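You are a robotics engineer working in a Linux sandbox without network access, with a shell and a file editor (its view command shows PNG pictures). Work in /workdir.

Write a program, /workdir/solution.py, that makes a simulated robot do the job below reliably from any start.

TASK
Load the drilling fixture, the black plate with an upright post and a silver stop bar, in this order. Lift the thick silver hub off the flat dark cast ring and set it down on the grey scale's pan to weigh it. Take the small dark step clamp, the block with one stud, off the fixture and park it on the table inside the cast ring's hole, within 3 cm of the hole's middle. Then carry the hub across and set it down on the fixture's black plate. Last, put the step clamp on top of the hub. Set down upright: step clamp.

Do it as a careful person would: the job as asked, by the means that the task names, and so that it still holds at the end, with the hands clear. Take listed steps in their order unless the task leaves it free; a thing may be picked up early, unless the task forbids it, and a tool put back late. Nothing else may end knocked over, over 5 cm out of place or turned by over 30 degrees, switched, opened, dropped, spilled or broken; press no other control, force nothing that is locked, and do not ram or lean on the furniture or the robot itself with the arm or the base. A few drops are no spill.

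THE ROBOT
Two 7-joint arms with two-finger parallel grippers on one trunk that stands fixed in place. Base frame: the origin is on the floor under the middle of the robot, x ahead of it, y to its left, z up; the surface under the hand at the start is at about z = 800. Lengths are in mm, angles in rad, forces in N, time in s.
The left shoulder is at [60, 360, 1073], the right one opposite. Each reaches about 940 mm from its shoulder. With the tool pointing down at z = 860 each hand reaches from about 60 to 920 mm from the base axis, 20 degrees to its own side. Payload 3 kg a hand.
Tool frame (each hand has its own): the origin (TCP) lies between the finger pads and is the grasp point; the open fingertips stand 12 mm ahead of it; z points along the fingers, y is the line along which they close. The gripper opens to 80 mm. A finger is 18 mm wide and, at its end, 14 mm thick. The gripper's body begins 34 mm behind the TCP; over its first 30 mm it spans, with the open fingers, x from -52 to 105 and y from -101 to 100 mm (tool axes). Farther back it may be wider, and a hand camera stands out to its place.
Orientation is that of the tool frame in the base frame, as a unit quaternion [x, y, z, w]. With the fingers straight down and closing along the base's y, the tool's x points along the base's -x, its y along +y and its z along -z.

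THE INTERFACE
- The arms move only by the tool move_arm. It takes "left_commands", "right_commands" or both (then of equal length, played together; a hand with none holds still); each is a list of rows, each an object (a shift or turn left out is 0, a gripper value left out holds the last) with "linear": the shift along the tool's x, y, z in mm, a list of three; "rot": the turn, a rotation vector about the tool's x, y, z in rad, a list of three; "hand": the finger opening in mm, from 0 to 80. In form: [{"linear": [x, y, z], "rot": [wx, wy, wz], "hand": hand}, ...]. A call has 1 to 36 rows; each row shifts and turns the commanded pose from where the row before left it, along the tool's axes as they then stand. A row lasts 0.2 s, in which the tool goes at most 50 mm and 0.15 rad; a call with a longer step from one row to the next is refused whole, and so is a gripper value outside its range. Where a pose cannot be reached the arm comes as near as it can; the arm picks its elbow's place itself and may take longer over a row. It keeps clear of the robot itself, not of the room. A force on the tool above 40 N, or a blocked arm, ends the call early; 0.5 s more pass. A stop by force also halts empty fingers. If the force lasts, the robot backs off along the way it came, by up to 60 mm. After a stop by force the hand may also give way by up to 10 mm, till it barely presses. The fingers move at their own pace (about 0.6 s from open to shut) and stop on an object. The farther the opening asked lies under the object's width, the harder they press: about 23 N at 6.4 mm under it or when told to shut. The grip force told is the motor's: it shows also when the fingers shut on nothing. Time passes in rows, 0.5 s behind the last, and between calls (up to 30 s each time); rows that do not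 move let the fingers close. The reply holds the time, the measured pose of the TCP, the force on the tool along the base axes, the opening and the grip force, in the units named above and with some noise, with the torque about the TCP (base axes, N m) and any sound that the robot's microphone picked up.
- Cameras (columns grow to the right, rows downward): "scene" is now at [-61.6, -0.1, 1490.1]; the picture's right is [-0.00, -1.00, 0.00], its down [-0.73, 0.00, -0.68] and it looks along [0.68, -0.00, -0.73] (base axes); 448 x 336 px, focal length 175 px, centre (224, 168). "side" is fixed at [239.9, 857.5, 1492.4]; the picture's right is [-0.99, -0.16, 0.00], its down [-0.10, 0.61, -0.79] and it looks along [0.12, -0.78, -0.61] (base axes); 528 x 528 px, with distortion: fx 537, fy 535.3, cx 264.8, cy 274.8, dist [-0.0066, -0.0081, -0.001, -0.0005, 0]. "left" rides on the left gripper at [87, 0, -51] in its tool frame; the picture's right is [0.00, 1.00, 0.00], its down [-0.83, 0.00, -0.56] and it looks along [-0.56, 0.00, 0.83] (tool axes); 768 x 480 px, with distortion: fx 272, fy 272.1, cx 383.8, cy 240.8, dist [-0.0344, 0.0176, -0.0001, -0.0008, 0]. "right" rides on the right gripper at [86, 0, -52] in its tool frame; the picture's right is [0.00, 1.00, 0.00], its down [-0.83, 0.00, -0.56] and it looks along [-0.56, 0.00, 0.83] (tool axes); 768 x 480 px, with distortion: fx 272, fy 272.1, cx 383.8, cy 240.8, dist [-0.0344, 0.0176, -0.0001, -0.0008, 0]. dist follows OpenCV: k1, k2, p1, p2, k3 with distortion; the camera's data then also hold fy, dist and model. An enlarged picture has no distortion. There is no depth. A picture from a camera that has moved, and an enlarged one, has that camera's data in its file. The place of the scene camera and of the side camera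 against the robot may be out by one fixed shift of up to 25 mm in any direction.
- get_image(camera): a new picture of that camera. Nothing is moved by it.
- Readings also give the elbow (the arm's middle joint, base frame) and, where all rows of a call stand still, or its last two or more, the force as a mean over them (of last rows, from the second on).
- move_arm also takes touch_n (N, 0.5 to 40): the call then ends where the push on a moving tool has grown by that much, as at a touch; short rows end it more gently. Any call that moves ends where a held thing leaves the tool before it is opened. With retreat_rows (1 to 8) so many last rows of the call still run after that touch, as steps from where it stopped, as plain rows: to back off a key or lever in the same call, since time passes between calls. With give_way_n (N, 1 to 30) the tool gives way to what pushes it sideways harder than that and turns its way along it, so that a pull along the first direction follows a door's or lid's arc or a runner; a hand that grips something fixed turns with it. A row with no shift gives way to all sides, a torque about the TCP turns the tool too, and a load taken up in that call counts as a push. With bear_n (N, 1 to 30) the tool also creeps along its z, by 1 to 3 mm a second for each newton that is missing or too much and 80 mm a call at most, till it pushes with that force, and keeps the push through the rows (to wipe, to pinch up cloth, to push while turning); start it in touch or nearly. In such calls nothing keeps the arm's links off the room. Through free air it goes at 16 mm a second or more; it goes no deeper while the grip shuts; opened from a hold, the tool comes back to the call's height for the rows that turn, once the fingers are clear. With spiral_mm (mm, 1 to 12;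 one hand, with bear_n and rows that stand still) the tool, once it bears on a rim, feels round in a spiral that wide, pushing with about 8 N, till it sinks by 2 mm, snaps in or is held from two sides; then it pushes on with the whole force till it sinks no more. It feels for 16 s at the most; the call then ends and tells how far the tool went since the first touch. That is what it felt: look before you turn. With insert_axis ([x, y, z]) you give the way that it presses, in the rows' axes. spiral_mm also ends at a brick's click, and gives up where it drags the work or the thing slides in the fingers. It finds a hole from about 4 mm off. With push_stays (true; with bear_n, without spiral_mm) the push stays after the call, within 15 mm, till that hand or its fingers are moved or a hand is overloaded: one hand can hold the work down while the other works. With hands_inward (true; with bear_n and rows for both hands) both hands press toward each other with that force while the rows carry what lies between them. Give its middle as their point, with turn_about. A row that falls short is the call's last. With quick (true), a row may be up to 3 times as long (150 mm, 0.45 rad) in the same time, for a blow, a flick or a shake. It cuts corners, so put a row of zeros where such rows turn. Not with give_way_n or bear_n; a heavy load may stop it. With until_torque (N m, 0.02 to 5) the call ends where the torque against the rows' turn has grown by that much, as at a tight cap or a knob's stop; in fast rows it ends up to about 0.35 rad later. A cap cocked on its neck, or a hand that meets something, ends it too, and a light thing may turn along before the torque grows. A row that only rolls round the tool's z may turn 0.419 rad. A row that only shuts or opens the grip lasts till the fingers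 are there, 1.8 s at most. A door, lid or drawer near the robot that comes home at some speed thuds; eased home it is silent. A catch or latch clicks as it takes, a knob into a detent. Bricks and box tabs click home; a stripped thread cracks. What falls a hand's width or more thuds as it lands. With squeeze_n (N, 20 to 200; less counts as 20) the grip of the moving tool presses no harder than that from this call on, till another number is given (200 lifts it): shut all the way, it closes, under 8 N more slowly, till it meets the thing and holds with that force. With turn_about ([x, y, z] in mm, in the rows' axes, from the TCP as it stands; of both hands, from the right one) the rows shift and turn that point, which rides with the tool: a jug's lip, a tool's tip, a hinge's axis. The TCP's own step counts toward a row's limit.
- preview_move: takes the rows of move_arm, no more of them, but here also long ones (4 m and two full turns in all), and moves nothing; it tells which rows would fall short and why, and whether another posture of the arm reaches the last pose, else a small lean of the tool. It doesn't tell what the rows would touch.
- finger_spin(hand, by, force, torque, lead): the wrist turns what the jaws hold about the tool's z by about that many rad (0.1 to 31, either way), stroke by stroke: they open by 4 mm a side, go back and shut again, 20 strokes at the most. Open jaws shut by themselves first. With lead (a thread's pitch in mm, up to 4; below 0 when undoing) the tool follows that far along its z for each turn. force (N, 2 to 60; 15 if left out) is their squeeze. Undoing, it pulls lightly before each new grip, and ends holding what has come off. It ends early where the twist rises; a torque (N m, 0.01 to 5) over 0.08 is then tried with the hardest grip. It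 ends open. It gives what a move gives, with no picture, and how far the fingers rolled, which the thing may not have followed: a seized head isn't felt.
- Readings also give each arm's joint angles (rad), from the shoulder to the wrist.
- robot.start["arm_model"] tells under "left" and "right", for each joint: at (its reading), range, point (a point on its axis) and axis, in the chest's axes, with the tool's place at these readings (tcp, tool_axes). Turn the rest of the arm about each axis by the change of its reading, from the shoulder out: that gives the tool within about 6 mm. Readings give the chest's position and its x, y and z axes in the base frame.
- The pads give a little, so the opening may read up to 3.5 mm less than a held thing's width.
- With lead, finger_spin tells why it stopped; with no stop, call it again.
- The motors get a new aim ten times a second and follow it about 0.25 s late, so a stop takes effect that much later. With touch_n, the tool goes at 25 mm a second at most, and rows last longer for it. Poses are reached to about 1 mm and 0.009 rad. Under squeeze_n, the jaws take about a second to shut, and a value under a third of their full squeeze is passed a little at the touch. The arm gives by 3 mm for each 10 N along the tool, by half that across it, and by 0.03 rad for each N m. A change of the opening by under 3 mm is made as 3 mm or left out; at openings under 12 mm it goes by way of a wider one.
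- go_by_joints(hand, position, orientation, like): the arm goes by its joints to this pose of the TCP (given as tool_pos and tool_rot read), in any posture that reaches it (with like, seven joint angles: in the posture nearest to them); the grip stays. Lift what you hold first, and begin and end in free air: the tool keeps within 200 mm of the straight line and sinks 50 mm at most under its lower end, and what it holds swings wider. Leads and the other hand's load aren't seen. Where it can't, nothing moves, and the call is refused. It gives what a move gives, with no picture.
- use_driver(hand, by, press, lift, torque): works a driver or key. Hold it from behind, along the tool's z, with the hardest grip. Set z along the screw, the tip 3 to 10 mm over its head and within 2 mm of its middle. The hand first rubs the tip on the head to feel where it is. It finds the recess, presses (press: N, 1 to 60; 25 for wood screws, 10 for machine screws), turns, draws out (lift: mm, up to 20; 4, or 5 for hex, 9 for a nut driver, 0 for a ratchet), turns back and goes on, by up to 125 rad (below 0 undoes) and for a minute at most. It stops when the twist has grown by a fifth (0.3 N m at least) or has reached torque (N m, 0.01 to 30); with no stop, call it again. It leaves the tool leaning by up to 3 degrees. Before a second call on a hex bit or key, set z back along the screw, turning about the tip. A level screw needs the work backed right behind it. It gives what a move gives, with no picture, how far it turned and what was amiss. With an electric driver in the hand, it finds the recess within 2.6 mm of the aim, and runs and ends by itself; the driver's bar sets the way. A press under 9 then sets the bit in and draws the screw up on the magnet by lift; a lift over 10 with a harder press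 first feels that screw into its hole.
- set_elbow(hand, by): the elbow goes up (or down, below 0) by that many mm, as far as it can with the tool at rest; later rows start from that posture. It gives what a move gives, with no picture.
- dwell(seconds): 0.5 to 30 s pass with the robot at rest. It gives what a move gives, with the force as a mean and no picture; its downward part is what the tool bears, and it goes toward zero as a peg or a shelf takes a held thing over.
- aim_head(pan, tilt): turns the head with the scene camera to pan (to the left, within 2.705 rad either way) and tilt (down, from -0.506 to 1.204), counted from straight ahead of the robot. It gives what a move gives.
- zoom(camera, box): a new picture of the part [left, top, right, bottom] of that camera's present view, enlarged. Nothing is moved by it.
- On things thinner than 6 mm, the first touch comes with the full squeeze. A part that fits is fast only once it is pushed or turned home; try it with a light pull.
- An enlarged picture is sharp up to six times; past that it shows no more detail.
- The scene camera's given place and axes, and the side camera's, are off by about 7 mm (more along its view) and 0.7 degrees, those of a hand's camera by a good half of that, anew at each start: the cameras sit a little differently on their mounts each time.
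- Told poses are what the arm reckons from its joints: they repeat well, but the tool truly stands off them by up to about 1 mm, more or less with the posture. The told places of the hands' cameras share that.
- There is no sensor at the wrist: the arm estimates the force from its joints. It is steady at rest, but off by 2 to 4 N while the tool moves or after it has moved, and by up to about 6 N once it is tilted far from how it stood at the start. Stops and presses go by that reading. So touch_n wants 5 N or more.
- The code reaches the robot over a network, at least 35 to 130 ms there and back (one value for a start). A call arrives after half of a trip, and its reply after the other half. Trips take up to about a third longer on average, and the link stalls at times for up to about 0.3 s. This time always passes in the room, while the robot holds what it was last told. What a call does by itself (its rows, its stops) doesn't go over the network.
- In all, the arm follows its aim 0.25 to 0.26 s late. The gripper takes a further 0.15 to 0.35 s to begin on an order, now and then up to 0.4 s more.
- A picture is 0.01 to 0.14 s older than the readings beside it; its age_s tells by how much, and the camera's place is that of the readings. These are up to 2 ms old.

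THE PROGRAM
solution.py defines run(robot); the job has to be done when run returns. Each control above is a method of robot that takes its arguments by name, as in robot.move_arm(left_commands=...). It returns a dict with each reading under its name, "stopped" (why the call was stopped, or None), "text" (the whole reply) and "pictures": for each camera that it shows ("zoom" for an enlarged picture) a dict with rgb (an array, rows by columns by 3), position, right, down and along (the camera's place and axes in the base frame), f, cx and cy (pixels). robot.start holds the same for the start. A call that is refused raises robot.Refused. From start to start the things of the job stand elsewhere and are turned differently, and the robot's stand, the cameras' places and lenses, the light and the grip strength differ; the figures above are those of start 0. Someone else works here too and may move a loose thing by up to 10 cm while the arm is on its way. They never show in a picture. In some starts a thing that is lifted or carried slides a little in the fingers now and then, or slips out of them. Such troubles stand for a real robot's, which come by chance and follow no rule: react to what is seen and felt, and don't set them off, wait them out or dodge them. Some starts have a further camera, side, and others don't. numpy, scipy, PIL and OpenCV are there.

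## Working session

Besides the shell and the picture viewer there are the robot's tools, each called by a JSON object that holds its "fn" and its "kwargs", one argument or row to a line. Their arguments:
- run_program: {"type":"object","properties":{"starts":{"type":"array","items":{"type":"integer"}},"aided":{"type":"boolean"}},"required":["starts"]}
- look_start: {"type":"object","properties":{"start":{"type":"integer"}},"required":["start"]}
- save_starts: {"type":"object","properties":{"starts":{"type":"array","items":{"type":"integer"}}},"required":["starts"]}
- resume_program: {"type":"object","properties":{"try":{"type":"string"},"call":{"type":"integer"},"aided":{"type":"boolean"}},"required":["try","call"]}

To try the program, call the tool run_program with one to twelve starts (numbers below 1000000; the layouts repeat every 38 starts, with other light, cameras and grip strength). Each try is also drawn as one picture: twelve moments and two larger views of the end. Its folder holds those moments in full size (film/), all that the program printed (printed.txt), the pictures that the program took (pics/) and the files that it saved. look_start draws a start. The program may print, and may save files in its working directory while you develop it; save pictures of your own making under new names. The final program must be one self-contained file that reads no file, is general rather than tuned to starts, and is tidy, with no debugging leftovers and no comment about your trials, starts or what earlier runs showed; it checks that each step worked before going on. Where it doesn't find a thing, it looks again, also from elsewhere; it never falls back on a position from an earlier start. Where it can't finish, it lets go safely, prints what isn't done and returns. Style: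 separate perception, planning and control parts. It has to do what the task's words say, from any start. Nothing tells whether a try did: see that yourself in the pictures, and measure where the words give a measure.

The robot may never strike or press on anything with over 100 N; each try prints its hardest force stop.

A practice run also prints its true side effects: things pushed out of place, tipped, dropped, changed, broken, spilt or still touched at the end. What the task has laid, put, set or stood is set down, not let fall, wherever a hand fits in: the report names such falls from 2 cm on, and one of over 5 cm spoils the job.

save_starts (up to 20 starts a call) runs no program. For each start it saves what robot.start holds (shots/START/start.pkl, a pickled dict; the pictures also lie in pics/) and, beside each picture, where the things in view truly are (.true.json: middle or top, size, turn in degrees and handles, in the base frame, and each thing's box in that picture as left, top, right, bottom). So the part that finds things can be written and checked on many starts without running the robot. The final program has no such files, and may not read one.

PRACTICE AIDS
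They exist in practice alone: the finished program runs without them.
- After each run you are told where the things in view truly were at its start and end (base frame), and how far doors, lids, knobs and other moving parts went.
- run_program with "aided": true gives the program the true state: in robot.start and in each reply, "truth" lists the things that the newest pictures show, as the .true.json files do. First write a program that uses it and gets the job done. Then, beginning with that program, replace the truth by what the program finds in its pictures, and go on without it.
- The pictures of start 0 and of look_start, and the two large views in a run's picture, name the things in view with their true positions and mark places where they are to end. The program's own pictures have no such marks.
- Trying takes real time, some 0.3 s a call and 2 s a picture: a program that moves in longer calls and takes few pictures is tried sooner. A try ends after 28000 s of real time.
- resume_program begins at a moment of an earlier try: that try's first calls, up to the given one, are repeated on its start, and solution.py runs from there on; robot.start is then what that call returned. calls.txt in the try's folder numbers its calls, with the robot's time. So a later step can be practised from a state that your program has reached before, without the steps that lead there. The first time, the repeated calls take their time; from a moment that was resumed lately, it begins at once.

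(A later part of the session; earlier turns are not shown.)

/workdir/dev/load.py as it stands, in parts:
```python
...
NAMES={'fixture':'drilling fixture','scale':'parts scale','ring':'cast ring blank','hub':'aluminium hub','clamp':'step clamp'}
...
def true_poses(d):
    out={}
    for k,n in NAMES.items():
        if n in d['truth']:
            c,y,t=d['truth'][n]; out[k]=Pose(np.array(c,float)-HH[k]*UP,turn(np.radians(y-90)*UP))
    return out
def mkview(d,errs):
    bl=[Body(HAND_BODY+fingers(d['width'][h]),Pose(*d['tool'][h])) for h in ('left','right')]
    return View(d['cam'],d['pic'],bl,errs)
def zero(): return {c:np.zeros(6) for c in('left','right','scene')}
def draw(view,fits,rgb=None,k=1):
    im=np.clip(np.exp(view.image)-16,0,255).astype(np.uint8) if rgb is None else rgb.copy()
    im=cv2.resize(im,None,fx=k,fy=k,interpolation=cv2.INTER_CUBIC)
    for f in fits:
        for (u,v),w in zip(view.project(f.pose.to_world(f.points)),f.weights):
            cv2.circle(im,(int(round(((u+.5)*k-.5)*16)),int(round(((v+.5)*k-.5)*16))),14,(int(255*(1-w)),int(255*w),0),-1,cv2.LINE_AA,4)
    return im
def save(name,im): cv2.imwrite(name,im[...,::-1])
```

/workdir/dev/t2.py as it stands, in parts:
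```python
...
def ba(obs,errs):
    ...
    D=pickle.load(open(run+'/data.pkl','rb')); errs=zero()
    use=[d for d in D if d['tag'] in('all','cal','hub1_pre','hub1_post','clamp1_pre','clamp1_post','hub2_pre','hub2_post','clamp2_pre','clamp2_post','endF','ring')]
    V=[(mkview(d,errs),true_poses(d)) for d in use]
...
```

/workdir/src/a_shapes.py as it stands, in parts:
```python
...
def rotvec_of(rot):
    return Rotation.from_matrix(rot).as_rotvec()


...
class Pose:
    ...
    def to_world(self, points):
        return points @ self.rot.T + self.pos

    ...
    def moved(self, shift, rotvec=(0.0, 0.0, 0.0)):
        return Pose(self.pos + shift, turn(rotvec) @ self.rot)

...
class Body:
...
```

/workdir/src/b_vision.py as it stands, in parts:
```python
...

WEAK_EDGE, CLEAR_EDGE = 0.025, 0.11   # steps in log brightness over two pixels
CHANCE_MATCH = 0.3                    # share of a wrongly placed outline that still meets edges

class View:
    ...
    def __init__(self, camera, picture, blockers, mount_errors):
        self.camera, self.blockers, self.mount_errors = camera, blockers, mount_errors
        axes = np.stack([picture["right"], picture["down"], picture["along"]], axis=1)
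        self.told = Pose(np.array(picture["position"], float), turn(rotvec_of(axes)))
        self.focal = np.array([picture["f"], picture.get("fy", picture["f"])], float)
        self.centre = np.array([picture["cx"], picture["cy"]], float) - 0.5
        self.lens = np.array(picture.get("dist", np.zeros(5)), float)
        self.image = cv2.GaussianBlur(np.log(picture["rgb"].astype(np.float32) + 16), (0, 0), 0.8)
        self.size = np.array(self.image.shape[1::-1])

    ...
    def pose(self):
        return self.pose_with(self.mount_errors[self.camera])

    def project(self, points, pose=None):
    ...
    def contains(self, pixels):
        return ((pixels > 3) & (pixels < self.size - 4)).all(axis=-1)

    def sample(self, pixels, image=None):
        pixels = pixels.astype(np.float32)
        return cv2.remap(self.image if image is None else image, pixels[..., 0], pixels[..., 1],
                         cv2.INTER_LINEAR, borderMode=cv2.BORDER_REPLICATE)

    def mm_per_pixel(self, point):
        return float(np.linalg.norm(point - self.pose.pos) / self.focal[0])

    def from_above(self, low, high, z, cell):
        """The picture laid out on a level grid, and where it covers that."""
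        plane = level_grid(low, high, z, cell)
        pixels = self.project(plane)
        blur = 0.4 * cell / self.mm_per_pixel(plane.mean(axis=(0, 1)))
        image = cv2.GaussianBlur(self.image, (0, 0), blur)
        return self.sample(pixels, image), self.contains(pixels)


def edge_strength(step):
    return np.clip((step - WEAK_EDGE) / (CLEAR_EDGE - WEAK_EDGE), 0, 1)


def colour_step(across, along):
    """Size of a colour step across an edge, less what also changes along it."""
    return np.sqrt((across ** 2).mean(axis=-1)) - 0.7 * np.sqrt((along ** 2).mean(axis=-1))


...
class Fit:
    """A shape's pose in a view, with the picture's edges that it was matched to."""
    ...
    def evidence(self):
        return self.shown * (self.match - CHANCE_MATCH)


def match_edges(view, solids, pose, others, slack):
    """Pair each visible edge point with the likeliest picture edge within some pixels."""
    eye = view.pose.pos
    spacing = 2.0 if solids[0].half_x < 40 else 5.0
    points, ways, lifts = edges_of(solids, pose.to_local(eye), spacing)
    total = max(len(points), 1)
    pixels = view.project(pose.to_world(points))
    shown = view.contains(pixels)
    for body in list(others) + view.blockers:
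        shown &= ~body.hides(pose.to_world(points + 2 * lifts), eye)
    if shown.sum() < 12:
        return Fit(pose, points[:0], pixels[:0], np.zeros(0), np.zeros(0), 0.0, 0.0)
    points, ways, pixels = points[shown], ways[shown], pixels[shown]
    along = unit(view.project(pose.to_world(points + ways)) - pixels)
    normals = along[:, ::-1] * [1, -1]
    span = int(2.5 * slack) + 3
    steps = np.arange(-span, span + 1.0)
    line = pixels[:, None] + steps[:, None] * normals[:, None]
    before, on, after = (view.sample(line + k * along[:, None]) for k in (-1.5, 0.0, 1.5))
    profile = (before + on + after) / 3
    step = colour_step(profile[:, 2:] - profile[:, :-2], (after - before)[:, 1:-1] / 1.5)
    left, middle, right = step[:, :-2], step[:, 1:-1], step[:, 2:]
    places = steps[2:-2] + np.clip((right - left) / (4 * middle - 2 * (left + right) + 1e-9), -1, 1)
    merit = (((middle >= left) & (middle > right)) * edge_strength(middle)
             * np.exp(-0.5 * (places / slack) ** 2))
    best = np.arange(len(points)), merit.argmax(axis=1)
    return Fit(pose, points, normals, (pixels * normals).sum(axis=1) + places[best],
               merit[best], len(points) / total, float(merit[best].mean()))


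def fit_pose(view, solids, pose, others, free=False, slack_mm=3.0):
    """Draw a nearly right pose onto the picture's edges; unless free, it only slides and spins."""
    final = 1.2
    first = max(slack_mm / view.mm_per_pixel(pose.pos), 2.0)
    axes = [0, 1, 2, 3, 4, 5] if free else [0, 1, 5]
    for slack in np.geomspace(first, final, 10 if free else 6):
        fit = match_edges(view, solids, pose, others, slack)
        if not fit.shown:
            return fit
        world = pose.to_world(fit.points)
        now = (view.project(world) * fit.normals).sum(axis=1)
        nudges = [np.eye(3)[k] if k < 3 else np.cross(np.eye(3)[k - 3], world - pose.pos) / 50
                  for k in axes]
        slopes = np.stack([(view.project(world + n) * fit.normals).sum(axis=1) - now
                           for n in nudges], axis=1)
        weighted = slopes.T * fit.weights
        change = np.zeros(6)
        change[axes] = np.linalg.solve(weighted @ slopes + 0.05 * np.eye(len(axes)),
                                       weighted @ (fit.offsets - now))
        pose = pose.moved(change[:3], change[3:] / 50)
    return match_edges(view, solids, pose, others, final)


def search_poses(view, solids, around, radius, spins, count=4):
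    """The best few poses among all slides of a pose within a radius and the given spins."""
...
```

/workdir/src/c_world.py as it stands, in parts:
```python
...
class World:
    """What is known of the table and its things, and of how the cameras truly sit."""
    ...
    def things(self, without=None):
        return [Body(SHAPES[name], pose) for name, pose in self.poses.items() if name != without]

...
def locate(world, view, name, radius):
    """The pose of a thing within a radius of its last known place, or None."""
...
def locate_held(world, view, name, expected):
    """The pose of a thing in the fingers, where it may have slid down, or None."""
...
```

```bash
cd /workdir && cat > dev/mkcal.py <<'EOF'
exec(open('/workdir/dev/load.py').read())
exec(open('/workdir/dev/t2.py').read().split('import collections')[1].split('G=collections')[0])
for run in sys.argv[1:]:
    D=pickle.load(open(run+'/data.pkl','rb')); errs=zero()
    use=[d for d in D if d['tag'] in('all','cal','hub1_pre','hub1_post','clamp1_post','hub2_pre','hub2_post','clamp2_pre')]
    V=[(mkview(d,errs),true_poses(d)) for d in use]
    for it in range(2):
        obs=[]
        for v,T in V:
            for k,p in T.items():
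                others=[Body(SHAPES[o],q) for o,q in T.items() if o!=k]
                if k=='clamp' or match_edges(v,SHAPES[k],p,others,1).shown<.3: continue
                if it==0:
                    c=search_poses(v,SHAPES[k],p,40 if v.camera=='scene' else 14,[0],1)[0]
                    f=fit_pose(v,SHAPES[k],c,others,free=True)
                else: f=match_edges(v,SHAPES[k],p,others,2.0)
                if f.match>.5: obs.append((v,f,p))
        ba(obs,errs)
    pickle.dump(errs,open(run+'/cal.pkl','wb'))
EOF
cat > dev/t5.py <<'EOF'
exec(open('/workdir/dev/load.py').read())
np.set_printoptions(precision=1,suppress=True,linewidth=200)
rng=np.random.default_rng(0)
for run in sys.argv[1:]:
    D=pickle.load(open(run+'/data.pkl','rb')); w=World(); w.mount_errors.update(pickle.load(open(run+'/cal.pkl','rb')))
    out=[]
    for d in D:
        tag=d['tag']; T=true_poses(d); w.poses=dict(T); v=mkview(d,w.mount_errors)
        name='hub' if tag.startswith('hub') else 'clamp' if tag.startswith('clamp') or tag in('lost','endF') else None
        if name is None or name not in T: continue
        t=time.time()
        if tag.endswith(('hold','over')):
            if d['cam']=='scene': continue
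            p=locate_held(w,v,name,T[name].moved(rng.choice([0,7,14])*UP+rng.normal(size=3)))
        else:
            a=rng.uniform(0,6.28); far=rng.random()<.5
            w.poses[name]=T[name].moved(np.array([np.cos(a),np.sin(a),0])*(100 if far else 4),UP*rng.normal()*(.5 if far else .05))
            p=locate(w,v,name,150)
        if p is None: out.append('%s/%s:NONE'%(tag,d['cam'][0])); continue
        f=match_edges(v,SHAPES[name],p,w.things(name),1.2)
        e=p.pos-T[name].pos; yaw=np.degrees(rotvec_of(p.rot@T[name].rot.T))[2]
        bad=np.linalg.norm(e)>2.5 or np.degrees(p.tilt)>2 or f.match<.75 or (name=='clamp' and abs(yaw)>2)
        if bad: out.append('%s/%s:%s tilt%.1f(%s) yaw%.0f m%.2f s%.2f %.1fs'%(tag,d['cam'][0],e,np.degrees(p.tilt),d['truth'][NAMES[name]][2],yaw,f.match,f.shown,time.time()-t))
    print(run); print('   '+'\n   '.join(out))
EOF
export OMP_NUM_THREADS=1; (python dev/mkcal.py runs/010* && python dev/t5.py runs/010* > /tmp/a.txt 2>&1 &  python dev/mkcal.py runs/007* && python dev/t5.py runs/007* > /tmp/b.txt 2>&1; wait); cat /tmp/a.txt /tmp/b.txt
```

```text
runs/010_start12
   hub1_over/l:[-1.1 -0.5  0. ] tilt1.6(1) yaw0 m0.74 s0.73 0.2s
   clamp1_near/r:[ 2. -1.  0.] tilt0.0(0) yaw-0 m0.69 s0.98 9.1s
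   clamp1_hold/r:[ 3.  -1.1  1. ] tilt2.9(0) yaw-1 m0.72 s0.71 0.2s
   clamp1_over/r:[ 3.1 -0.   0.5] tilt2.5(0) yaw0 m0.76 s0.72 0.2s
   hub2_hold/l:[0.2 0.2 0.7] tilt0.6(1) yaw-1 m0.72 s0.73 0.2s
   clamp2_hold/r:[ 2.1  0.1 -1.5] tilt0.6(0) yaw0 m0.83 s0.96 0.2s
runs/010_start13
   clamp1_pre/r:[ 0.2 -0.3  0. ] tilt0.0(0) yaw-0 m0.73 s1.00 5.0s
   clamp1_near/r:[ 0.7 -0.6  0. ] tilt0.0(0) yaw0 m0.62 s1.00 4.6s
   clamp1_hold/r:[ 2.  -0.7  0. ] tilt3.0(0) yaw0 m0.75 s0.73 0.2s
   clamp1_over/r:[ 2.4 -0.8 -0.6] tilt2.5(0) yaw0 m0.76 s0.74 0.2s
   clamp1_post/r:[ 1.4 -0.8 -3.3] tilt0.4(0) yaw0 m0.83 s1.00 0.3s
   clamp2_pre/r:[ 1.7 -0.8 -4.7] tilt0.6(0) yaw-0 m0.85 s1.00 4.1s
   clamp2_hold/r:[ 2.4  0.1 -0.4] tilt2.4(0) yaw0 m0.74 s0.78 0.2s
   clamp2_over/r:[ 2.6 -0.4 -1.4] tilt1.4(0) yaw-0 m0.68 s0.78 0.2s
runs/010_start14
   hub1_over/r:[0.1 0.4 0.4] tilt0.7(1) yaw-0 m0.73 s0.79 0.2s
   clamp1_pre/r:[0.5 0.  0. ] tilt0.0(0) yaw-1 m0.70 s1.00 5.0s
   clamp1_near/r:[-70.8  19.3  -1. ] tilt86.6(0) yaw2 m0.83 s0.71 8.4s
   clamp1_hold/r:[ 2.7 -0.7 -0.4] tilt3.2(0) yaw0 m0.67 s0.74 0.2s
   clamp1_over/r:[ 2.1 -0.8 -1.3] tilt2.7(0) yaw0 m0.69 s0.73 0.2s
   clamp1_post/r:[ 2.  -0.5 -3.2] tilt0.7(0) yaw0 m0.78 s1.00 8.5s
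   hub2_hold/l:[-0.1  0.3  1.5] tilt0.6(1) yaw-1 m0.75 s0.73 0.2s
   hub2_post/l:[ 0.  -0.3  0. ] tilt0.0(0) yaw-35 m0.71 s0.95 2.5s
   clamp2_pre/r:[ 1.8 -0.3 -3.3] tilt1.2(0) yaw0 m0.76 s1.00 8.5s
   clamp2_near/r:[ 2.7 -0.1 -2.6] tilt1.1(0) yaw0 m0.75 s1.00 8.9s
   clamp2_hold/r:[ 2.5 -0.1 -0.1] tilt3.2(0) yaw1 m0.65 s0.77 0.3s
   clamp2_over/r:[ 2.8  0.2 -0.7] tilt2.2(0) yaw0 m0.63 s0.78 0.2s
   clamp2_post/r:[0.5 0.2 0. ] tilt0.0(0) yaw1 m0.67 s1.00 8.5s
runs/010_start15
   clamp1_pre/r:[ 0.2 -0.4  0. ] tilt0.0(0) yaw-0 m0.73 s1.00 0.3s
   clamp1_near/r:[ 1.2 -0.9 -2.7] tilt0.5(0) yaw-1 m0.79 s0.77 0.3s
   clamp1_hold/r:[ 2.  -0.3 -0.1] tilt2.9(1) yaw0 m0.70 s0.75 0.2s
   clamp1_over/r:[ 2.5 -0.4 -0.2] tilt2.5(0) yaw-0 m0.77 s0.74 0.3s
   clamp1_post/r:[ 2.4 -1.7 -4.3] tilt0.8(0) yaw-1 m0.83 s1.00 5.0s
   hub2_hold/l:[ 0.4 -0.1  0.5] tilt0.3(0) yaw2 m0.72 s0.74 0.2s
   clamp2_pre/r:[ 2.5 -1.  -4.6] tilt0.4(0) yaw-1 m0.81 s1.00 0.3s
   clamp2_near/r:[ 2.  -0.3 -1.9] tilt0.9(0) yaw-0 m0.84 s1.00 4.6s
   clamp2_hold/r:[ 2.1  0.  -1.9] tilt1.5(0) yaw-0 m0.72 s0.88 0.2s
   lost/r:[ 0.6  1.2 -5.4] tilt8.3(9) yaw-1 m0.82 s0.90 0.4s
   lost/s:[ 3.3  2.1 -6.1] tilt9.5(9) yaw-0 m0.83 s0.80 5.1s
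runs/010_start16
   hub1_pre/r:[-0.1  0.1  0. ] tilt0.0(0) yaw-4 m0.73 s0.95 0.2s
   hub1_over/r:[-0.1  0.1  1. ] tilt0.4(0) yaw1 m0.73 s0.79 0.2s
   clamp1_pre/r:[ 0.2 -0.1  0. ] tilt0.0(0) yaw-0 m0.74 s1.00 0.2s
   clamp1_near/r:[ 0.4 -0.4  0. ] tilt0.0(0) yaw-0 m0.60 s1.00 7.8s
   clamp1_hold/r:[ 1.8 -0.1  0.6] tilt3.2(1) yaw-0 m0.68 s0.75 0.2s
   clamp1_over/r:[ 2.1 -0.1  0.3] tilt3.0(0) yaw1 m0.75 s0.74 0.2s
   clamp1_post/r:[ 2.2 -1.  -3.6] tilt1.0(0) yaw0 m0.83 s1.00 4.9s
   hub2_over/r:NONE
   clamp2_pre/r:[ 2.4 -0.3 -4.3] tilt0.8(0) yaw0 m0.85 s1.00 0.3s
   clamp2_near/r:[ 2.5  0.3 -2.2] tilt0.7(0) yaw0 m0.78 s1.00 10.4s
   clamp2_hold/r:[ 1.4 -0.4  0.2] tilt1.6(0) yaw1 m0.65 s0.78 0.3s
   clamp2_over/r:[ 1.8 -0.3 -0.9] tilt1.6(0) yaw0 m0.61 s0.78 0.3s
   clamp2_post/r:[0.5 0.  0. ] tilt0.0(0) yaw1 m0.72 s1.00 5.6s
runs/010_start17
   hub1_pre/l:[0.1 0.4 0. ] tilt0.0(0) yaw11 m0.72 s0.95 2.9s
   hub1_over/l:[ 0.3 -0.   0.2] tilt0.2(0) yaw0 m0.65 s0.80 0.2s
   hub1_post/l:[-0.1 -0.2  0. ] tilt0.0(0) yaw19 m0.71 s0.95 2.8s
   clamp1_pre/r:[-0.3  0.1  0. ] tilt0.0(0) yaw-0 m0.72 s1.00 5.7s
   clamp1_near/r:[-0.3 -0.3  0. ] tilt0.0(0) yaw-0 m0.61 s1.00 11.1s
   clamp1_hold/r:[ 2.3 -0.4  0.6] tilt4.2(0) yaw-1 m0.64 s0.74 0.3s
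   clamp1_over/r:[2.6 0.2 0.1] tilt3.7(0) yaw0 m0.72 s0.74 0.3s
   clamp1_post/r:[ 1.2 -1.1 -3.2] tilt0.6(0) yaw-0 m0.79 s1.00 0.3s
   hub2_hold/l:[-0.1  0.   0.9] tilt0.2(0) yaw0 m0.67 s0.73 0.3s
   hub2_post/l:[0.1 0.5 0. ] tilt0.0(0) yaw10 m0.74 s0.95 3.2s
   clamp2_pre/r:[ 1.1 -0.2 -3.5] tilt0.7(0) yaw-0 m0.79 s1.00 0.3s
   clamp2_hold/r:[ 1.4 -0.1  0.3] tilt2.3(1) yaw1 m0.67 s0.78 0.3s
   clamp2_over/r:[ 1.7 -0.6 -0.7] tilt1.3(0) yaw-0 m0.64 s0.78 0.3s
   clamp2_post/r:[-0.4 -0.3  0. ] tilt0.0(0) yaw0 m0.72 s1.00 6.1s
runs/010_start18
   hub1_pre/r:[-0.  -0.1  0. ] tilt0.0(0) yaw23 m0.75 s0.95 3.4s
   hub1_over/r:[ 0.6 -0.2  0.3] tilt0.5(0) yaw0 m0.71 s0.73 0.3s
   clamp1_pre/r:[ 0.2 -0.1  0. ] tilt0.0(0) yaw-0 m0.75 s1.00 0.4s
   clamp1_near/r:[-72.7  20.2  -0.5] tilt83.5(0) yaw-0 m0.96 s0.67 8.5s
   clamp1_hold/r:[ 1.6 -0.3 -0.3] tilt2.6(1) yaw-0 m0.71 s0.73 0.2s
   clamp1_over/r:[ 1.9  0.3 -0.2] tilt2.4(0) yaw0 m0.75 s0.74 0.2s
   clamp1_post/r:[ 1.  -1.2 -2.7] tilt0.7(0) yaw0 m0.84 s1.00 4.9s
   hub2_hold/r:[-0.4 -0.5  1.1] tilt0.7(1) yaw-0 m0.74 s0.78 0.2s
   hub2_over/r:NONE
   clamp2_pre/r:[ 1.5 -0.6 -3.3] tilt0.4(0) yaw0 m0.83 s1.00 0.3s
   clamp2_near/r:[ 1.7 -0.7 -1.7] tilt0.8(0) yaw0 m0.80 s1.00 5.1s
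   clamp2_hold/r:[1.8 0.6 0.1] tilt2.3(0) yaw1 m0.68 s0.75 0.3s
   clamp2_over/r:[1.8 0.1 0. ] tilt1.6(0) yaw0 m0.68 s0.75 0.2s
   clamp2_post/r:[0.6 0.5 0. ] tilt0.0(0) yaw1 m0.73 s1.00 10.4s
   endF/s:[-0.8  0.4  0. ] tilt0.0(0) yaw-0 m0.72 s1.00 15.6s
runs/010_start2
   hub1_hold/r:[0.2 0.7 1.1] tilt0.6(1) yaw-2 m0.74 s0.70 0.4s
   hub1_over/r:[1.4 0.4 1.1] tilt1.7(2) yaw-0 m0.67 s0.70 0.3s
   clamp1_pre/r:[ 0.  -0.1  0. ] tilt0.0(0) yaw-0 m0.73 s1.00 0.4s
   clamp1_near/r:[-72.4  20.1  -0.5] tilt83.9(0) yaw-134 m0.88 s0.81 14.2s
   clamp1_hold/r:[ 1.4 -0.3 -0.3] tilt3.1(0) yaw-0 m0.74 s0.74 0.4s
   clamp1_over/r:[ 2.1 -0.3  0.5] tilt2.8(0) yaw-0 m0.73 s0.73 0.4s
   clamp1_post/r:[ 2.4 -1.2 -4.3] tilt0.9(0) yaw-1 m0.82 s1.00 0.4s
   hub2_hold/r:[0.1 0.  1. ] tilt0.6(0) yaw5 m0.68 s0.74 0.3s
   clamp2_pre/r:[ 2.4 -0.4 -4.4] tilt0.7(0) yaw-1 m0.81 s1.00 0.4s
   clamp2_near/r:[ 2.3  0.1 -2. ] tilt1.0(0) yaw-1 m0.82 s1.00 0.5s
   clamp2_hold/r:[ 1.2  0.2 -0.5] tilt2.2(1) yaw1 m0.69 s0.75 0.4s
   clamp2_over/r:[ 1.2  0.6 -1.1] tilt0.3(0) yaw-0 m0.65 s0.78 0.3s
   clamp2_post/r:[0.6 0.1 0. ] tilt0.0(0) yaw0 m0.74 s1.00 0.3s
runs/010_start5
   hub0_over/r:NONE
   hub1_over/l:[ 0.  -0.6  0.3] tilt0.1(0) yaw0 m0.68 s0.73 0.4s
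   clamp1_near/r:[ 1.7 -1.5  0. ] tilt0.0(0) yaw-0 m0.65 s1.00 0.6s
   clamp1_hold/r:[ 3.  -1.2  0.7] tilt3.3(0) yaw-0 m0.71 s0.74 0.4s
   clamp1_over/r:[ 2.5 -2.  -0. ] tilt2.6(0) yaw0 m0.74 s0.73 0.4s
   clamp1_post/r:[ 1.1 -0.9  0. ] tilt0.0(0) yaw0 m0.74 s1.00 8.0s
   hub2_over/l:NONE
   clamp2_pre/r:[ 2.2 -0.5 -3.8] tilt0.2(0) yaw-0 m0.83 s1.00 7.8s
   clamp2_near/r:[ 2.4 -0.6 -1.6] tilt0.8(0) yaw-0 m0.81 s1.00 0.4s
   clamp2_hold/r:[ 3.  -1.5 -0.3] tilt1.9(1) yaw1 m0.72 s0.75 0.3s
   clamp2_over/r:[ 2.7 -1.4 -0.4] tilt1.6(1) yaw1 m0.70 s0.76 0.3s
   clamp2_post/r:[ 1.2 -1.2  0. ] tilt0.0(0) yaw0 m0.72 s1.00 12.6s
runs/010_start9
   clamp1_near/r:[1.1 0.2 0. ] tilt0.0(0) yaw-0 m0.62 s1.00 16.1s
   clamp1_hold/r:[ 1.9 -0.1 -0.1] tilt2.5(0) yaw0 m0.64 s0.74 0.4s
   clamp1_over/r:[2.9 0.5 0. ] tilt3.4(0) yaw1 m0.74 s0.74 0.4s
   clamp2_pre/r:[ 1.2 -0.6  0. ] tilt0.0(0) yaw1 m0.73 s1.00 9.4s
   clamp2_near/r:[ 2.4 -0.3 -1.2] tilt1.3(0) yaw0 m0.78 s1.00 10.1s
   clamp2_hold/r:[2.  0.1 0.2] tilt2.7(1) yaw-0 m0.75 s0.76 0.4s
   clamp2_over/r:[ 2.5  0.4 -1. ] tilt2.3(0) yaw-1 m0.70 s0.75 0.4s
   clamp2_post/r:[0.9 0.4 0. ] tilt0.0(0) yaw1 m0.74 s1.00 9.1s
runs/007_start1
   hub1_over/r:[-0.4 -0.1  0.7] tilt0.3(0) yaw-0 m0.75 s0.75 0.2s
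   hub1_post/r:[ 0.3 -0.3  0. ] tilt0.0(0) yaw-67 m0.75 s0.95 2.7s
   clamp1_hold/r:[-0.5  1.6 -1.4] tilt1.2(0) yaw1 m0.64 s0.73 0.2s
   clamp1_over/r:[-0.7  1.9 -1.9] tilt1.1(0) yaw-0 m0.78 s0.73 0.2s
   hub2_hold/l:[-0.6 -0.   0.2] tilt0.4(0) yaw1 m0.71 s0.76 0.2s
   clamp2_pre/r:[-0.7  1.3 -2.3] tilt0.7(0) yaw-0 m0.83 s1.00 0.2s
   clamp2_hold/r:[-0.5  1.5 -1.4] tilt0.7(1) yaw0 m0.69 s0.74 0.2s
   clamp2_over/r:[-0.8  1.4 -1.9] tilt0.6(0) yaw-0 m0.72 s0.73 0.2s
   clamp2_post/r:[-0.5 -0.1  0. ] tilt0.0(0) yaw0 m0.74 s1.00 0.2s
   endF/s:[-1.8 -0.2  0. ] tilt0.0(0) yaw-0 m0.70 s1.00 8.2s
runs/007_start10
   hub1_over/l:NONE
   clamp1_pre/r:[ -9.6 -11.6   0. ] tilt0.0(0) yaw1 m0.74 s1.00 5.2s
   clamp1_pre/r:[-0.3  1.3  0. ] tilt0.0(0) yaw-0 m0.73 s1.00 5.1s
   clamp1_pre/r:[-0.8  3.5 -2.5] tilt1.0(0) yaw0 m0.87 s0.90 5.2s
   clamp1_hold/r:[ 1.   1.7 -1.9] tilt0.7(0) yaw0 m0.87 s0.74 0.2s
   lost/r:[ -42.1 -140.1  -23. ] tilt22.9(0) yaw-84 m0.77 s0.51 7.4s
runs/007_start11
   clamp1_hold/r:[-0.3  3.6  0.2] tilt2.6(0) yaw0 m0.61 s0.71 0.2s
   clamp1_over/r:[-0.5  3.5 -0.3] tilt0.5(1) yaw0 m0.75 s0.73 0.2s
   hub2_hold/l:[0.5 0.3 0.2] tilt0.3(0) yaw0 m0.73 s0.73 0.2s
   clamp2_hold/r:[-0.5  3.2  0.5] tilt1.6(0) yaw-0 m0.67 s0.71 0.2s
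   clamp2_over/r:[ 0.   3.2 -1. ] tilt0.3(1) yaw-0 m0.72 s0.71 0.2s
runs/007_start2
   hub1_hold/r:[-0.3 -0.1  1. ] tilt0.7(1) yaw-2 m0.73 s0.72 0.2s
   hub1_over/r:[ 0.6 -0.1  0.6] tilt1.3(2) yaw-1 m0.68 s0.69 0.2s
   lost/r:[-0.6  0.5  0. ] tilt0.0(0) yaw-0 m0.74 s0.75 5.1s
runs/007_start4
   clamp1_hold/r:[ 1.1  1.8 -0.8] tilt2.4(0) yaw0 m0.65 s0.78 0.2s
   clamp1_over/r:[ 0.7  1.1 -2. ] tilt0.4(1) yaw0 m0.74 s0.74 0.2s
   clamp1_post/r:[ 0.8  1.3 -2.5] tilt0.7(0) yaw-0 m0.87 s1.00 0.3s
   hub2_hold/r:NONE
   clamp2_hold/r:[ 0.9  2.1 -2. ] tilt0.9(0) yaw-0 m0.66 s0.76 0.2s
   clamp2_over/r:[ 1.1  1.9 -2.1] tilt1.0(0) yaw-0 m0.76 s0.75 0.2s
   clamp2_post/r:[ 0.9 -0.8  0. ] tilt0.0(0) yaw0 m0.71 s1.00 0.2s
   endF/s:[-0.8  0.4  0. ] tilt0.0(0) yaw-1 m0.73 s1.00 7.4s
runs/007_start6
   clamp1_hold/r:NONE
   clamp1_over/r:NONE
   clamp2_hold/r:[-0.   3.8 -0.2] tilt0.9(0) yaw0 m0.65 s0.71 0.2s
   clamp2_over/r:[-0.4  3.7 -1. ] tilt0.5(1) yaw-0 m0.67 s0.71 0.2s
   clamp2_post/r:[-0.2  0.7  0. ] tilt0.0(0) yaw-0 m0.71 s1.00 8.3s
runs/007_start8
   hub1_pre/r:[0.1 0.3 0. ] tilt0.0(0) yaw0 m0.74 s0.96 2.5s
   hub1_over/r:[-0.4 -0.   0.2] tilt0.3(0) yaw-0 m0.68 s0.80 0.2s
   hub1_post/r:[-0.1 -0.2  0. ] tilt0.0(0) yaw3 m0.74 s0.96 2.6s
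   clamp1_pre/r:[ 2.5 -1.8  0. ] tilt0.0(0) yaw-0 m0.73 s1.00 5.3s
   clamp1_pre/r:[ 0.2  3.6 -2.6] tilt2.8(0) yaw1 m0.77 s0.89 8.6s
   clamp1_pre/r:[ 0.6  4.6 -2.1] tilt3.6(0) yaw-0 m0.82 s0.89 0.2s
   clamp1_hold/r:[ 1.4  3.8 -1.8] tilt3.4(0) yaw-1 m0.85 s0.65 0.2s
   lost/r:[ 1.6  3.8 -1.3] tilt3.5(0) yaw-1 m0.90 s0.51 0.3s
runs/007_start9
   clamp1_hold/r:NONE
   clamp1_over/r:[-0.4  3.1 -1.3] tilt0.8(0) yaw0 m0.78 s0.70 0.2s
   clamp2_hold/r:[-1.1  3.5  0.5] tilt2.1(0) yaw0 m0.69 s0.70 0.2s
   clamp2_over/r:[-0.9  2.4 -0.7] tilt0.8(1) yaw0 m0.69 s0.73 0.2s
   clamp2_post/r:[-0.4  1.7  0. ] tilt0.0(0) yaw0 m0.73 s1.00 5.0s
```

```bash
cd /workdir && cat > dev/t6.py <<'EOF'
exec(open('/workdir/dev/load.py').read())
ims=[]
for run,tag,name in [('010_start14','clamp1_near','clamp'),('010_start14','clamp1_hold','clamp'),('010_start14','clamp2_near','clamp'),('010_start16','clamp2_over','clamp'),('010_start16','clamp2_post','clamp'),('010_start16','hub2_over','hub')]:
    D=pickle.load(open('runs/'+run+'/data.pkl','rb')); w=World(); w.mount_errors.update(pickle.load(open('runs/'+run+'/cal.pkl','rb')))
    d=[d for d in D if d['tag']==tag and d['cam']!='scene'][0]; T=true_poses(d); w.poses=dict(T); v=mkview(d,w.mount_errors)
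    f=match_edges(v,SHAPES[name],T[name],w.things(name),1.5)
    px=v.project(f.pose.to_world(f.points)); c=(px.min(0)+px.max(0))/2; h=max((px.max(0)-px.min(0))/[2,1.6])+8
    rgb=(255*(d['pic']['rgb']/255.)**.6).astype(np.uint8)
    im=draw(v,[f],rgb,4); im=cv2.getRectSubPix(im,(int(h*8),int(h*6.4)),(c[0]*4,c[1]*4))
    ims.append(cv2.resize(im,(660,528),interpolation=cv2.INTER_AREA))
save('m1.png',np.vstack([np.hstack(ims[:3]),np.hstack(ims[3:])]))
EOF
python dev/t6.py
```

```text
(no output)
```

View /workdir/m1.png

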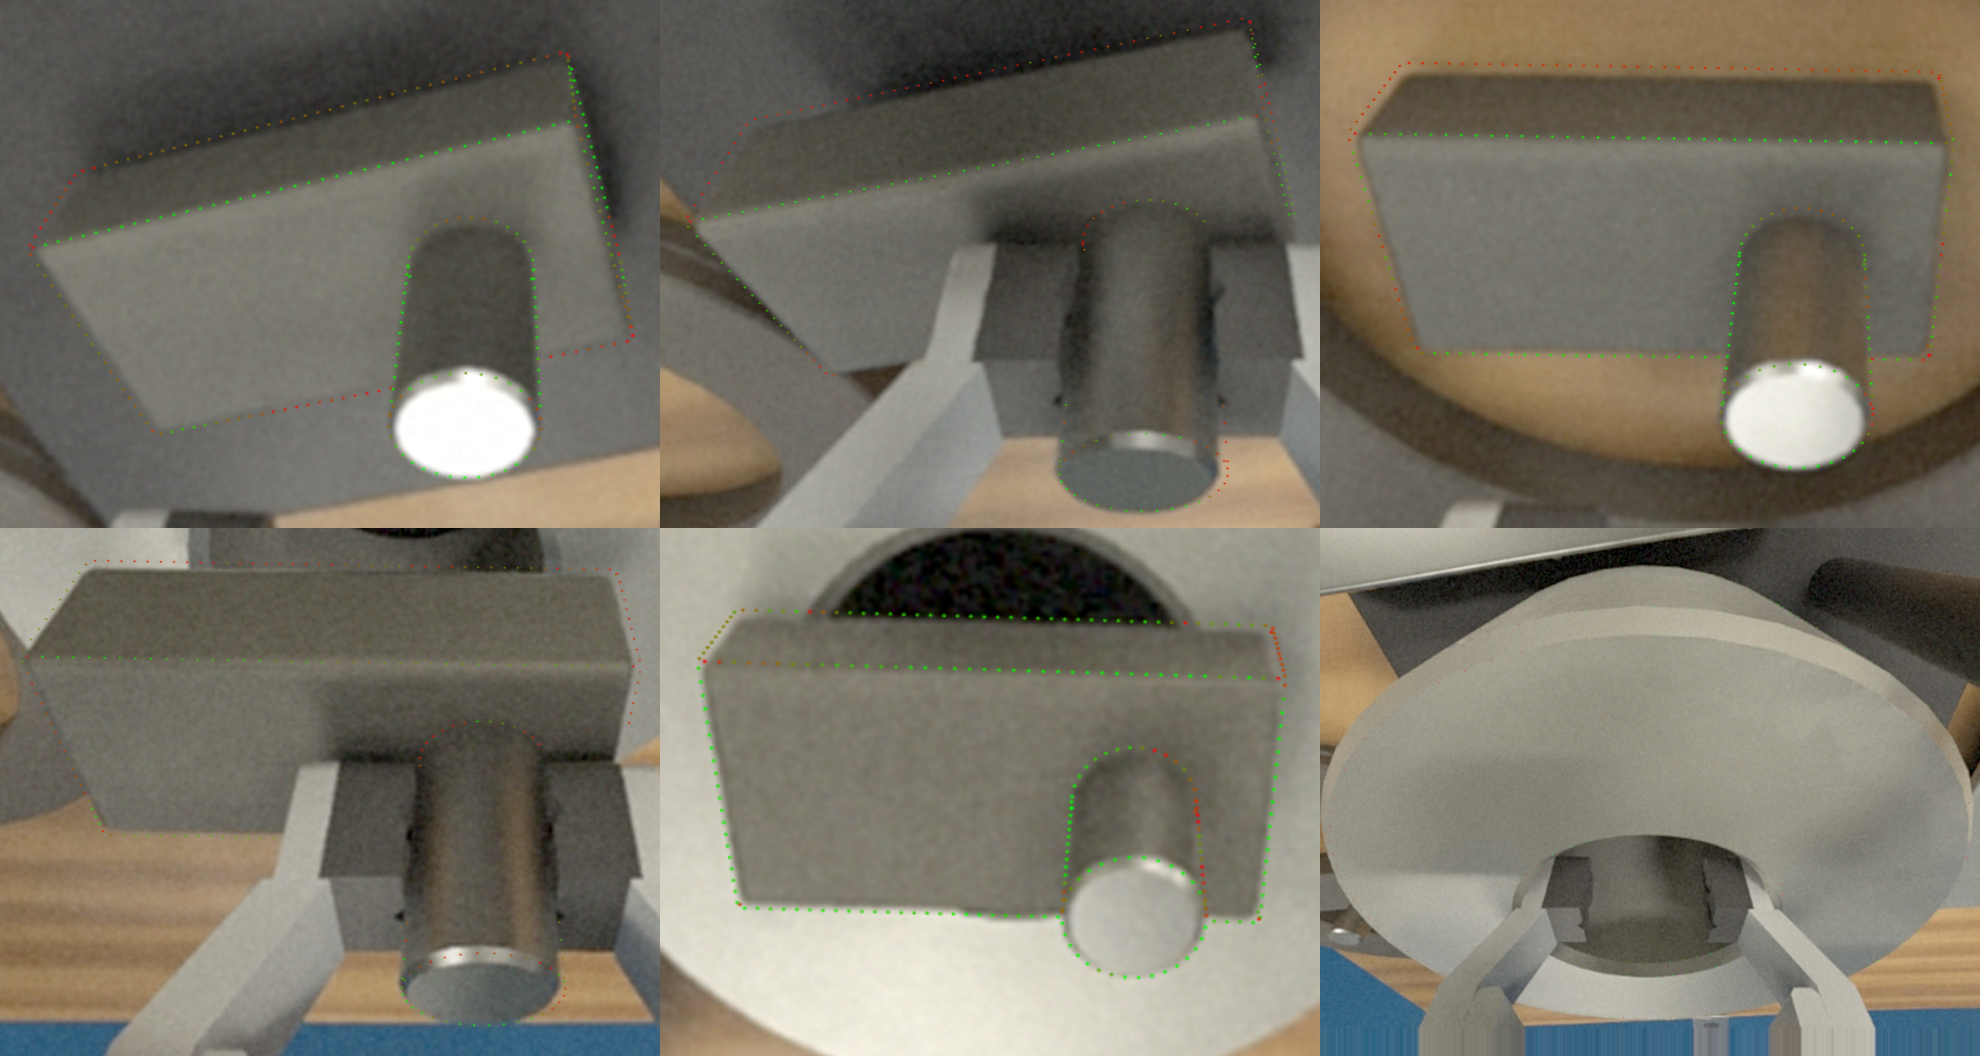

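```bash
cd /workdir && python - <<'EOF'
p='/workdir/src/b_vision.py'; s=open(p).read()
s=s.replace('''WEAK_EDGE, CLEAR_EDGE = 0.025, 0.11   # steps in log brightness over two pixels
''','''WEAK_EDGE, CLEAR_EDGE = 0.025, 0.11   # relative steps in brightness across an edge
FINEST_DETAIL = 0.7                   # mm; however near, a shape is not read more finely
''')
s=s.replace('cv2.GaussianBlur(np.log(picture["rgb"].astype(np.float32) + 16), (0, 0), 0.8)','cv2.GaussianBlur(picture["rgb"].astype(np.float32) + 16, (0, 0), 0.8)')
s=s.replace('''    def mm_per_pixel(self, point):
        return float(np.linalg.norm(point - self.pose.pos) / self.focal[0])
''','''    def mm_per_pixel(self, points):
        return np.linalg.norm(points - self.pose.pos, axis=-1) / self.focal[0]
''')
s=s.replace('"""The picture laid out on a level grid, and where it covers that."""','"""The picture\'s log brightness laid out on a level grid, and where it covers that."""')
s=s.replace('return self.sample(pixels, image), self.contains(pixels)','return np.log(self.sample(pixels, image)), self.contains(pixels)')
s=s.replace('''        return self.shown * (self.match - CHANCE_MATCH)''','''        return len(self.points) * (self.match - CHANCE_MATCH)''')
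old=s[s.index('    span = int(2.5 * slack) + 3'):s.index('def fit_pose')]
new='''    pitch = np.maximum(FINEST_DETAIL / view.mm_per_pixel(pose.to_world(points)), 1.0)
    span = int(2.5 * slack) + 3
    steps = np.arange(-span, span + 1.0)
    line = pixels[:, None] + steps[:, None] * (pitch[:, None] * normals)[:, None]
    before, on, after = (view.sample(line + k * along[:, None]) for k in (-1.5, 0.0, 1.5))
    profile = (before + on + after) / 3
    step = colour_step(profile[:, 2:] - profile[:, :-2], (after - before)[:, 1:-1] / 1.5)
    left, middle, right = step[:, :-2], step[:, 1:-1], step[:, 2:]
    places = steps[2:-2] + np.clip((right - left) / (4 * middle - 2 * (left + right) + 1e-9), -1, 1)
    strength = edge_strength(middle / profile[:, 2:-2].mean(axis=-1))
    merit = ((middle >= left) & (middle > right)) * strength * np.exp(-0.5 * (places / slack) ** 2)
    best = np.arange(len(points)), merit.argmax(axis=1)
    return Fit(pose, points, normals / pitch[:, None],
               (pixels * normals).sum(axis=1) / pitch + places[best],
               merit[best], len(points) / total, float(merit[best].mean()))


'''
s=s.replace(old,new)
s=s.replace('first = max(slack_mm / view.mm_per_pixel(pose.pos), 2.0)','first = max(slack_mm / max(view.mm_per_pixel(pose.pos), FINEST_DETAIL), 2.0)')
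open(p,'w').write(s)
p='/workdir/dev/load.py'; s=open(p).read()
s=s.replace("np.exp(view.image)-16","view.image-16"); open(p,'w').write(s)
EOF
sed -i "s/\[3:7\]:/[2:7]:/; s/'clamp1_pre',/'clamp1_pre','clamp1_near','clamp2_near',/" dev/t2.py; export OMP_NUM_THREADS=1; python dev/t2.py
```

```text
runs/010_start14 {'left': [4.4, 1.7, -4.2, 0.2, -0.4, -0.2], 'right': [3.2, -2.0, -0.2, -0.2, 0.2, 0.1], 'scene': [1.8, 13.4, -23.0, -0.1, 0.4, 0.1]}
runs/010_start15 {'left': [-3.4, -2.0, 5.1, 0.5, -0.3, -0.1], 'right': [-0.1, -0.1, -3.7, 0.1, 0.2, -0.3], 'scene': [25.4, -16.9, -0.6, 0.1, -1.1, -0.5]}
runs/010_start16 {'left': [0.0, 0.0, 0.0, 0.0, 0.0, 0.0], 'right': [-0.7, -1.9, 1.6, 0.4, 0.2, -0.4], 'scene': [14.4, -11.8, 9.5, 0.4, -0.7, -0.6]}
runs/010_start17 {'left': [1.1, -0.2, -2.2, 0.3, -0.4, 0.0], 'right': [-3.2, -4.3, 1.5, 0.3, -0.0, -0.4], 'scene': [13.1, 21.6, -22.0, -0.0, -0.7, -0.2]}
runs/010_start18 {'left': [0.0, 0.0, 0.0, 0.0, 0.0, 0.0], 'right': [0.6, 3.6, 5.3, -0.4, -0.3, -0.1], 'scene': [-0.0, 19.8, -8.8, 1.1, 0.8, -0.0]}
('clamp', 0, '0.0', 'x+') 203 w 0.83 inl 0.79 dn,dz [-0.5  0.2]
('clamp', 0, '0.0', 'x-') 1370 w 0.89 inl 0.95 dn,dz [0.1 2.3]
('clamp', 0, '0.0', 'y+') 500 w 0.83 inl 0.57 dn,dz [-0.5  0.1]
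('clamp', 0, '0.0', 'y-') 255 w 0.61 inl 0.74 dn,dz [-3.1 -3.7]
('clamp', 0, '20.0', 'x+') 1632 w 0.88 inl 0.86 dn,dz [-0.5 -0.1]
('clamp', 0, '20.0', 'x-') 1960 w 0.97 inl 0.93 dn,dz [-0.1 -0.2]
('clamp', 0, '20.0', 'y+') 924 w 0.89 inl 0.80 dn,dz [-0.3 -0.1]
('clamp', 0, '20.0', 'y-') 1028 w 0.93 inl 0.89 dn,dz [-0.4 -0.1]
('clamp', 0, 'up', 'x+') 440 w 0.63 inl 0.50 dn,dz [-0.9  0. ]
('clamp', 0, 'up', 'x-') 751 w 0.75 inl 0.68 dn,dz [-0.6  0. ]
('clamp', 1, '20.0', 'out') 888 w 0.91 inl 0.87 dn,dz [-0.   1.2]
('clamp', 1, '50.0', 'out') 1568 w 0.92 inl 0.75 dn,dz [-0.4 -0.2]
('clamp', 1, 'up', 'out') 1320 w 0.87 inl 0.69 dn,dz [-0.2  0. ]
('fixture', 0, '0.0', 'x+') 44 w 0.88 inl 0.70 dn,dz [ 0.1 -0. ]
('fixture', 0, '0.0', 'x-') 38 w 0.95 inl 0.79 dn,dz [-0.2  0. ]
('fixture', 0, '0.0', 'y+') 254 w 0.80 inl 0.94 dn,dz [-1.6 -0.1]
('fixture', 0, '0.0', 'y-') 437 w 0.76 inl 0.91 dn,dz [-0.5  1.8]
('fixture', 0, '25.0', 'x+') 1810 w 0.96 inl 0.92 dn,dz [-0.2 -0.6]
('fixture', 0, '25.0', 'x-') 369 w 0.96 inl 0.87 dn,dz [-0.1 -0. ]
('fixture', 0, '25.0', 'y+') 980 w 0.96 inl 0.95 dn,dz [-0.3 -0.1]
('fixture', 0, '25.0', 'y-') 1103 w 0.93 inl 0.89 dn,dz [-0.5  0.1]
('fixture', 0, 'up', 'x+') 150 w 0.78 inl 0.93 dn,dz [-1.2 -0. ]
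('fixture', 0, 'up', 'x-') 31 w 0.82 inl 0.71 dn,dz [-0.8  0. ]
('fixture', 1, '25.0', 'x+') 644 w 0.73 inl 0.63 dn,dz [ 0.1 -1.5]
('fixture', 1, '49.0', 'x+') 921 w 0.92 inl 0.74 dn,dz [ 0.1 -2.3]
('fixture', 1, '49.0', 'x-') 883 w 0.95 inl 0.72 dn,dz [ 0.1 -1.1]
('fixture', 1, '49.0', 'y+') 109 w 0.97 inl 0.93 dn,dz [-0.3  0.3]
('fixture', 1, '49.0', 'y-') 136 w 0.90 inl 0.74 dn,dz [-1.   1.3]
('fixture', 1, 'up', 'x-') 59 w 0.73 inl 0.53 dn,dz [-0.5  0. ]
('fixture', 1, 'up', 'y+') 68 w 0.94 inl 0.59 dn,dz [ 0.2 -0. ]
('fixture', 1, 'up', 'y-') 83 w 0.81 inl 0.37 dn,dz [ 0.2 -0. ]
('fixture', 2, '140.0', 'out') 237 w 0.93 inl 0.85 dn,dz [-0.  -0.3]
('fixture', 2, '25.0', 'out') 298 w 0.89 inl 0.80 dn,dz [-0.3  0.9]
('fixture', 2, 'up', 'out') 1210 w 0.94 inl 0.84 dn,dz [-0.3  0. ]
('hub', 0, '3.0', 'in') 567 w 0.95 inl 0.93 dn,dz [-0.1 -0.1]
('hub', 0, '3.0', 'out') 1395 w 0.89 inl 0.78 dn,dz [0.1 1. ]
('hub', 0, '57.0', 'in') 976 w 0.98 inl 0.95 dn,dz [0.1 0.2]
('hub', 0, '57.0', 'out') 1556 w 0.91 inl 0.78 dn,dz [0.2 0.9]
('hub', 0, '60.0', 'in') 1520 w 0.84 inl 0.74 dn,dz [0.2 0.6]
('hub', 0, '60.0', 'out') 3648 w 0.80 inl 0.72 dn,dz [0.1 0.6]
('hub', 0, 'up', 'out') 437 w 0.87 inl 0.73 dn,dz [-0.1 -0. ]
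('ring', 0, '0.0', 'in') 1826 w 0.95 inl 0.88 dn,dz [0.2 0.9]
('ring', 0, '0.0', 'out') 1495 w 0.91 inl 0.86 dn,dz [0.2 1.9]
('ring', 0, '16.0', 'in') 2934 w 0.93 inl 0.78 dn,dz [ 0.2 -0.6]
('ring', 0, '16.0', 'out') 5696 w 0.95 inl 0.84 dn,dz [ 0.1 -0.4]
('ring', 0, 'up', 'out') 171 w 0.90 inl 0.87 dn,dz [ 0.9 -0. ]
('scale', 0, '18.0', 'x+') 723 w 0.95 inl 0.95 dn,dz [-1.2  0.2]
('scale', 0, '18.0', 'x-') 819 w 0.94 inl 0.73 dn,dz [-0. -1.]
('scale', 0, '18.0', 'y+') 374 w 0.89 inl 0.89 dn,dz [-0.5 -0.2]
('scale', 0, '18.0', 'y-') 1263 w 0.94 inl 0.85 dn,dz [-0.7 -0.4]
('scale', 1, '18.0', 'x+') 227 w 0.87 inl 0.88 dn,dz [-0.7  0.7]
('scale', 1, '18.0', 'x-') 192 w 0.87 inl 0.84 dn,dz [1.  0.9]
('scale', 1, '18.0', 'y+') 74 w 0.88 inl 1.00 dn,dz [0.8 0.5]
('scale', 1, '18.0', 'y-') 135 w 0.80 inl 0.94 dn,dz [-0.2  0.8]
('scale', 2, '20.0', 'out') 168 w 0.95 inl 0.90 dn,dz [ 0.8 -0.2]
```

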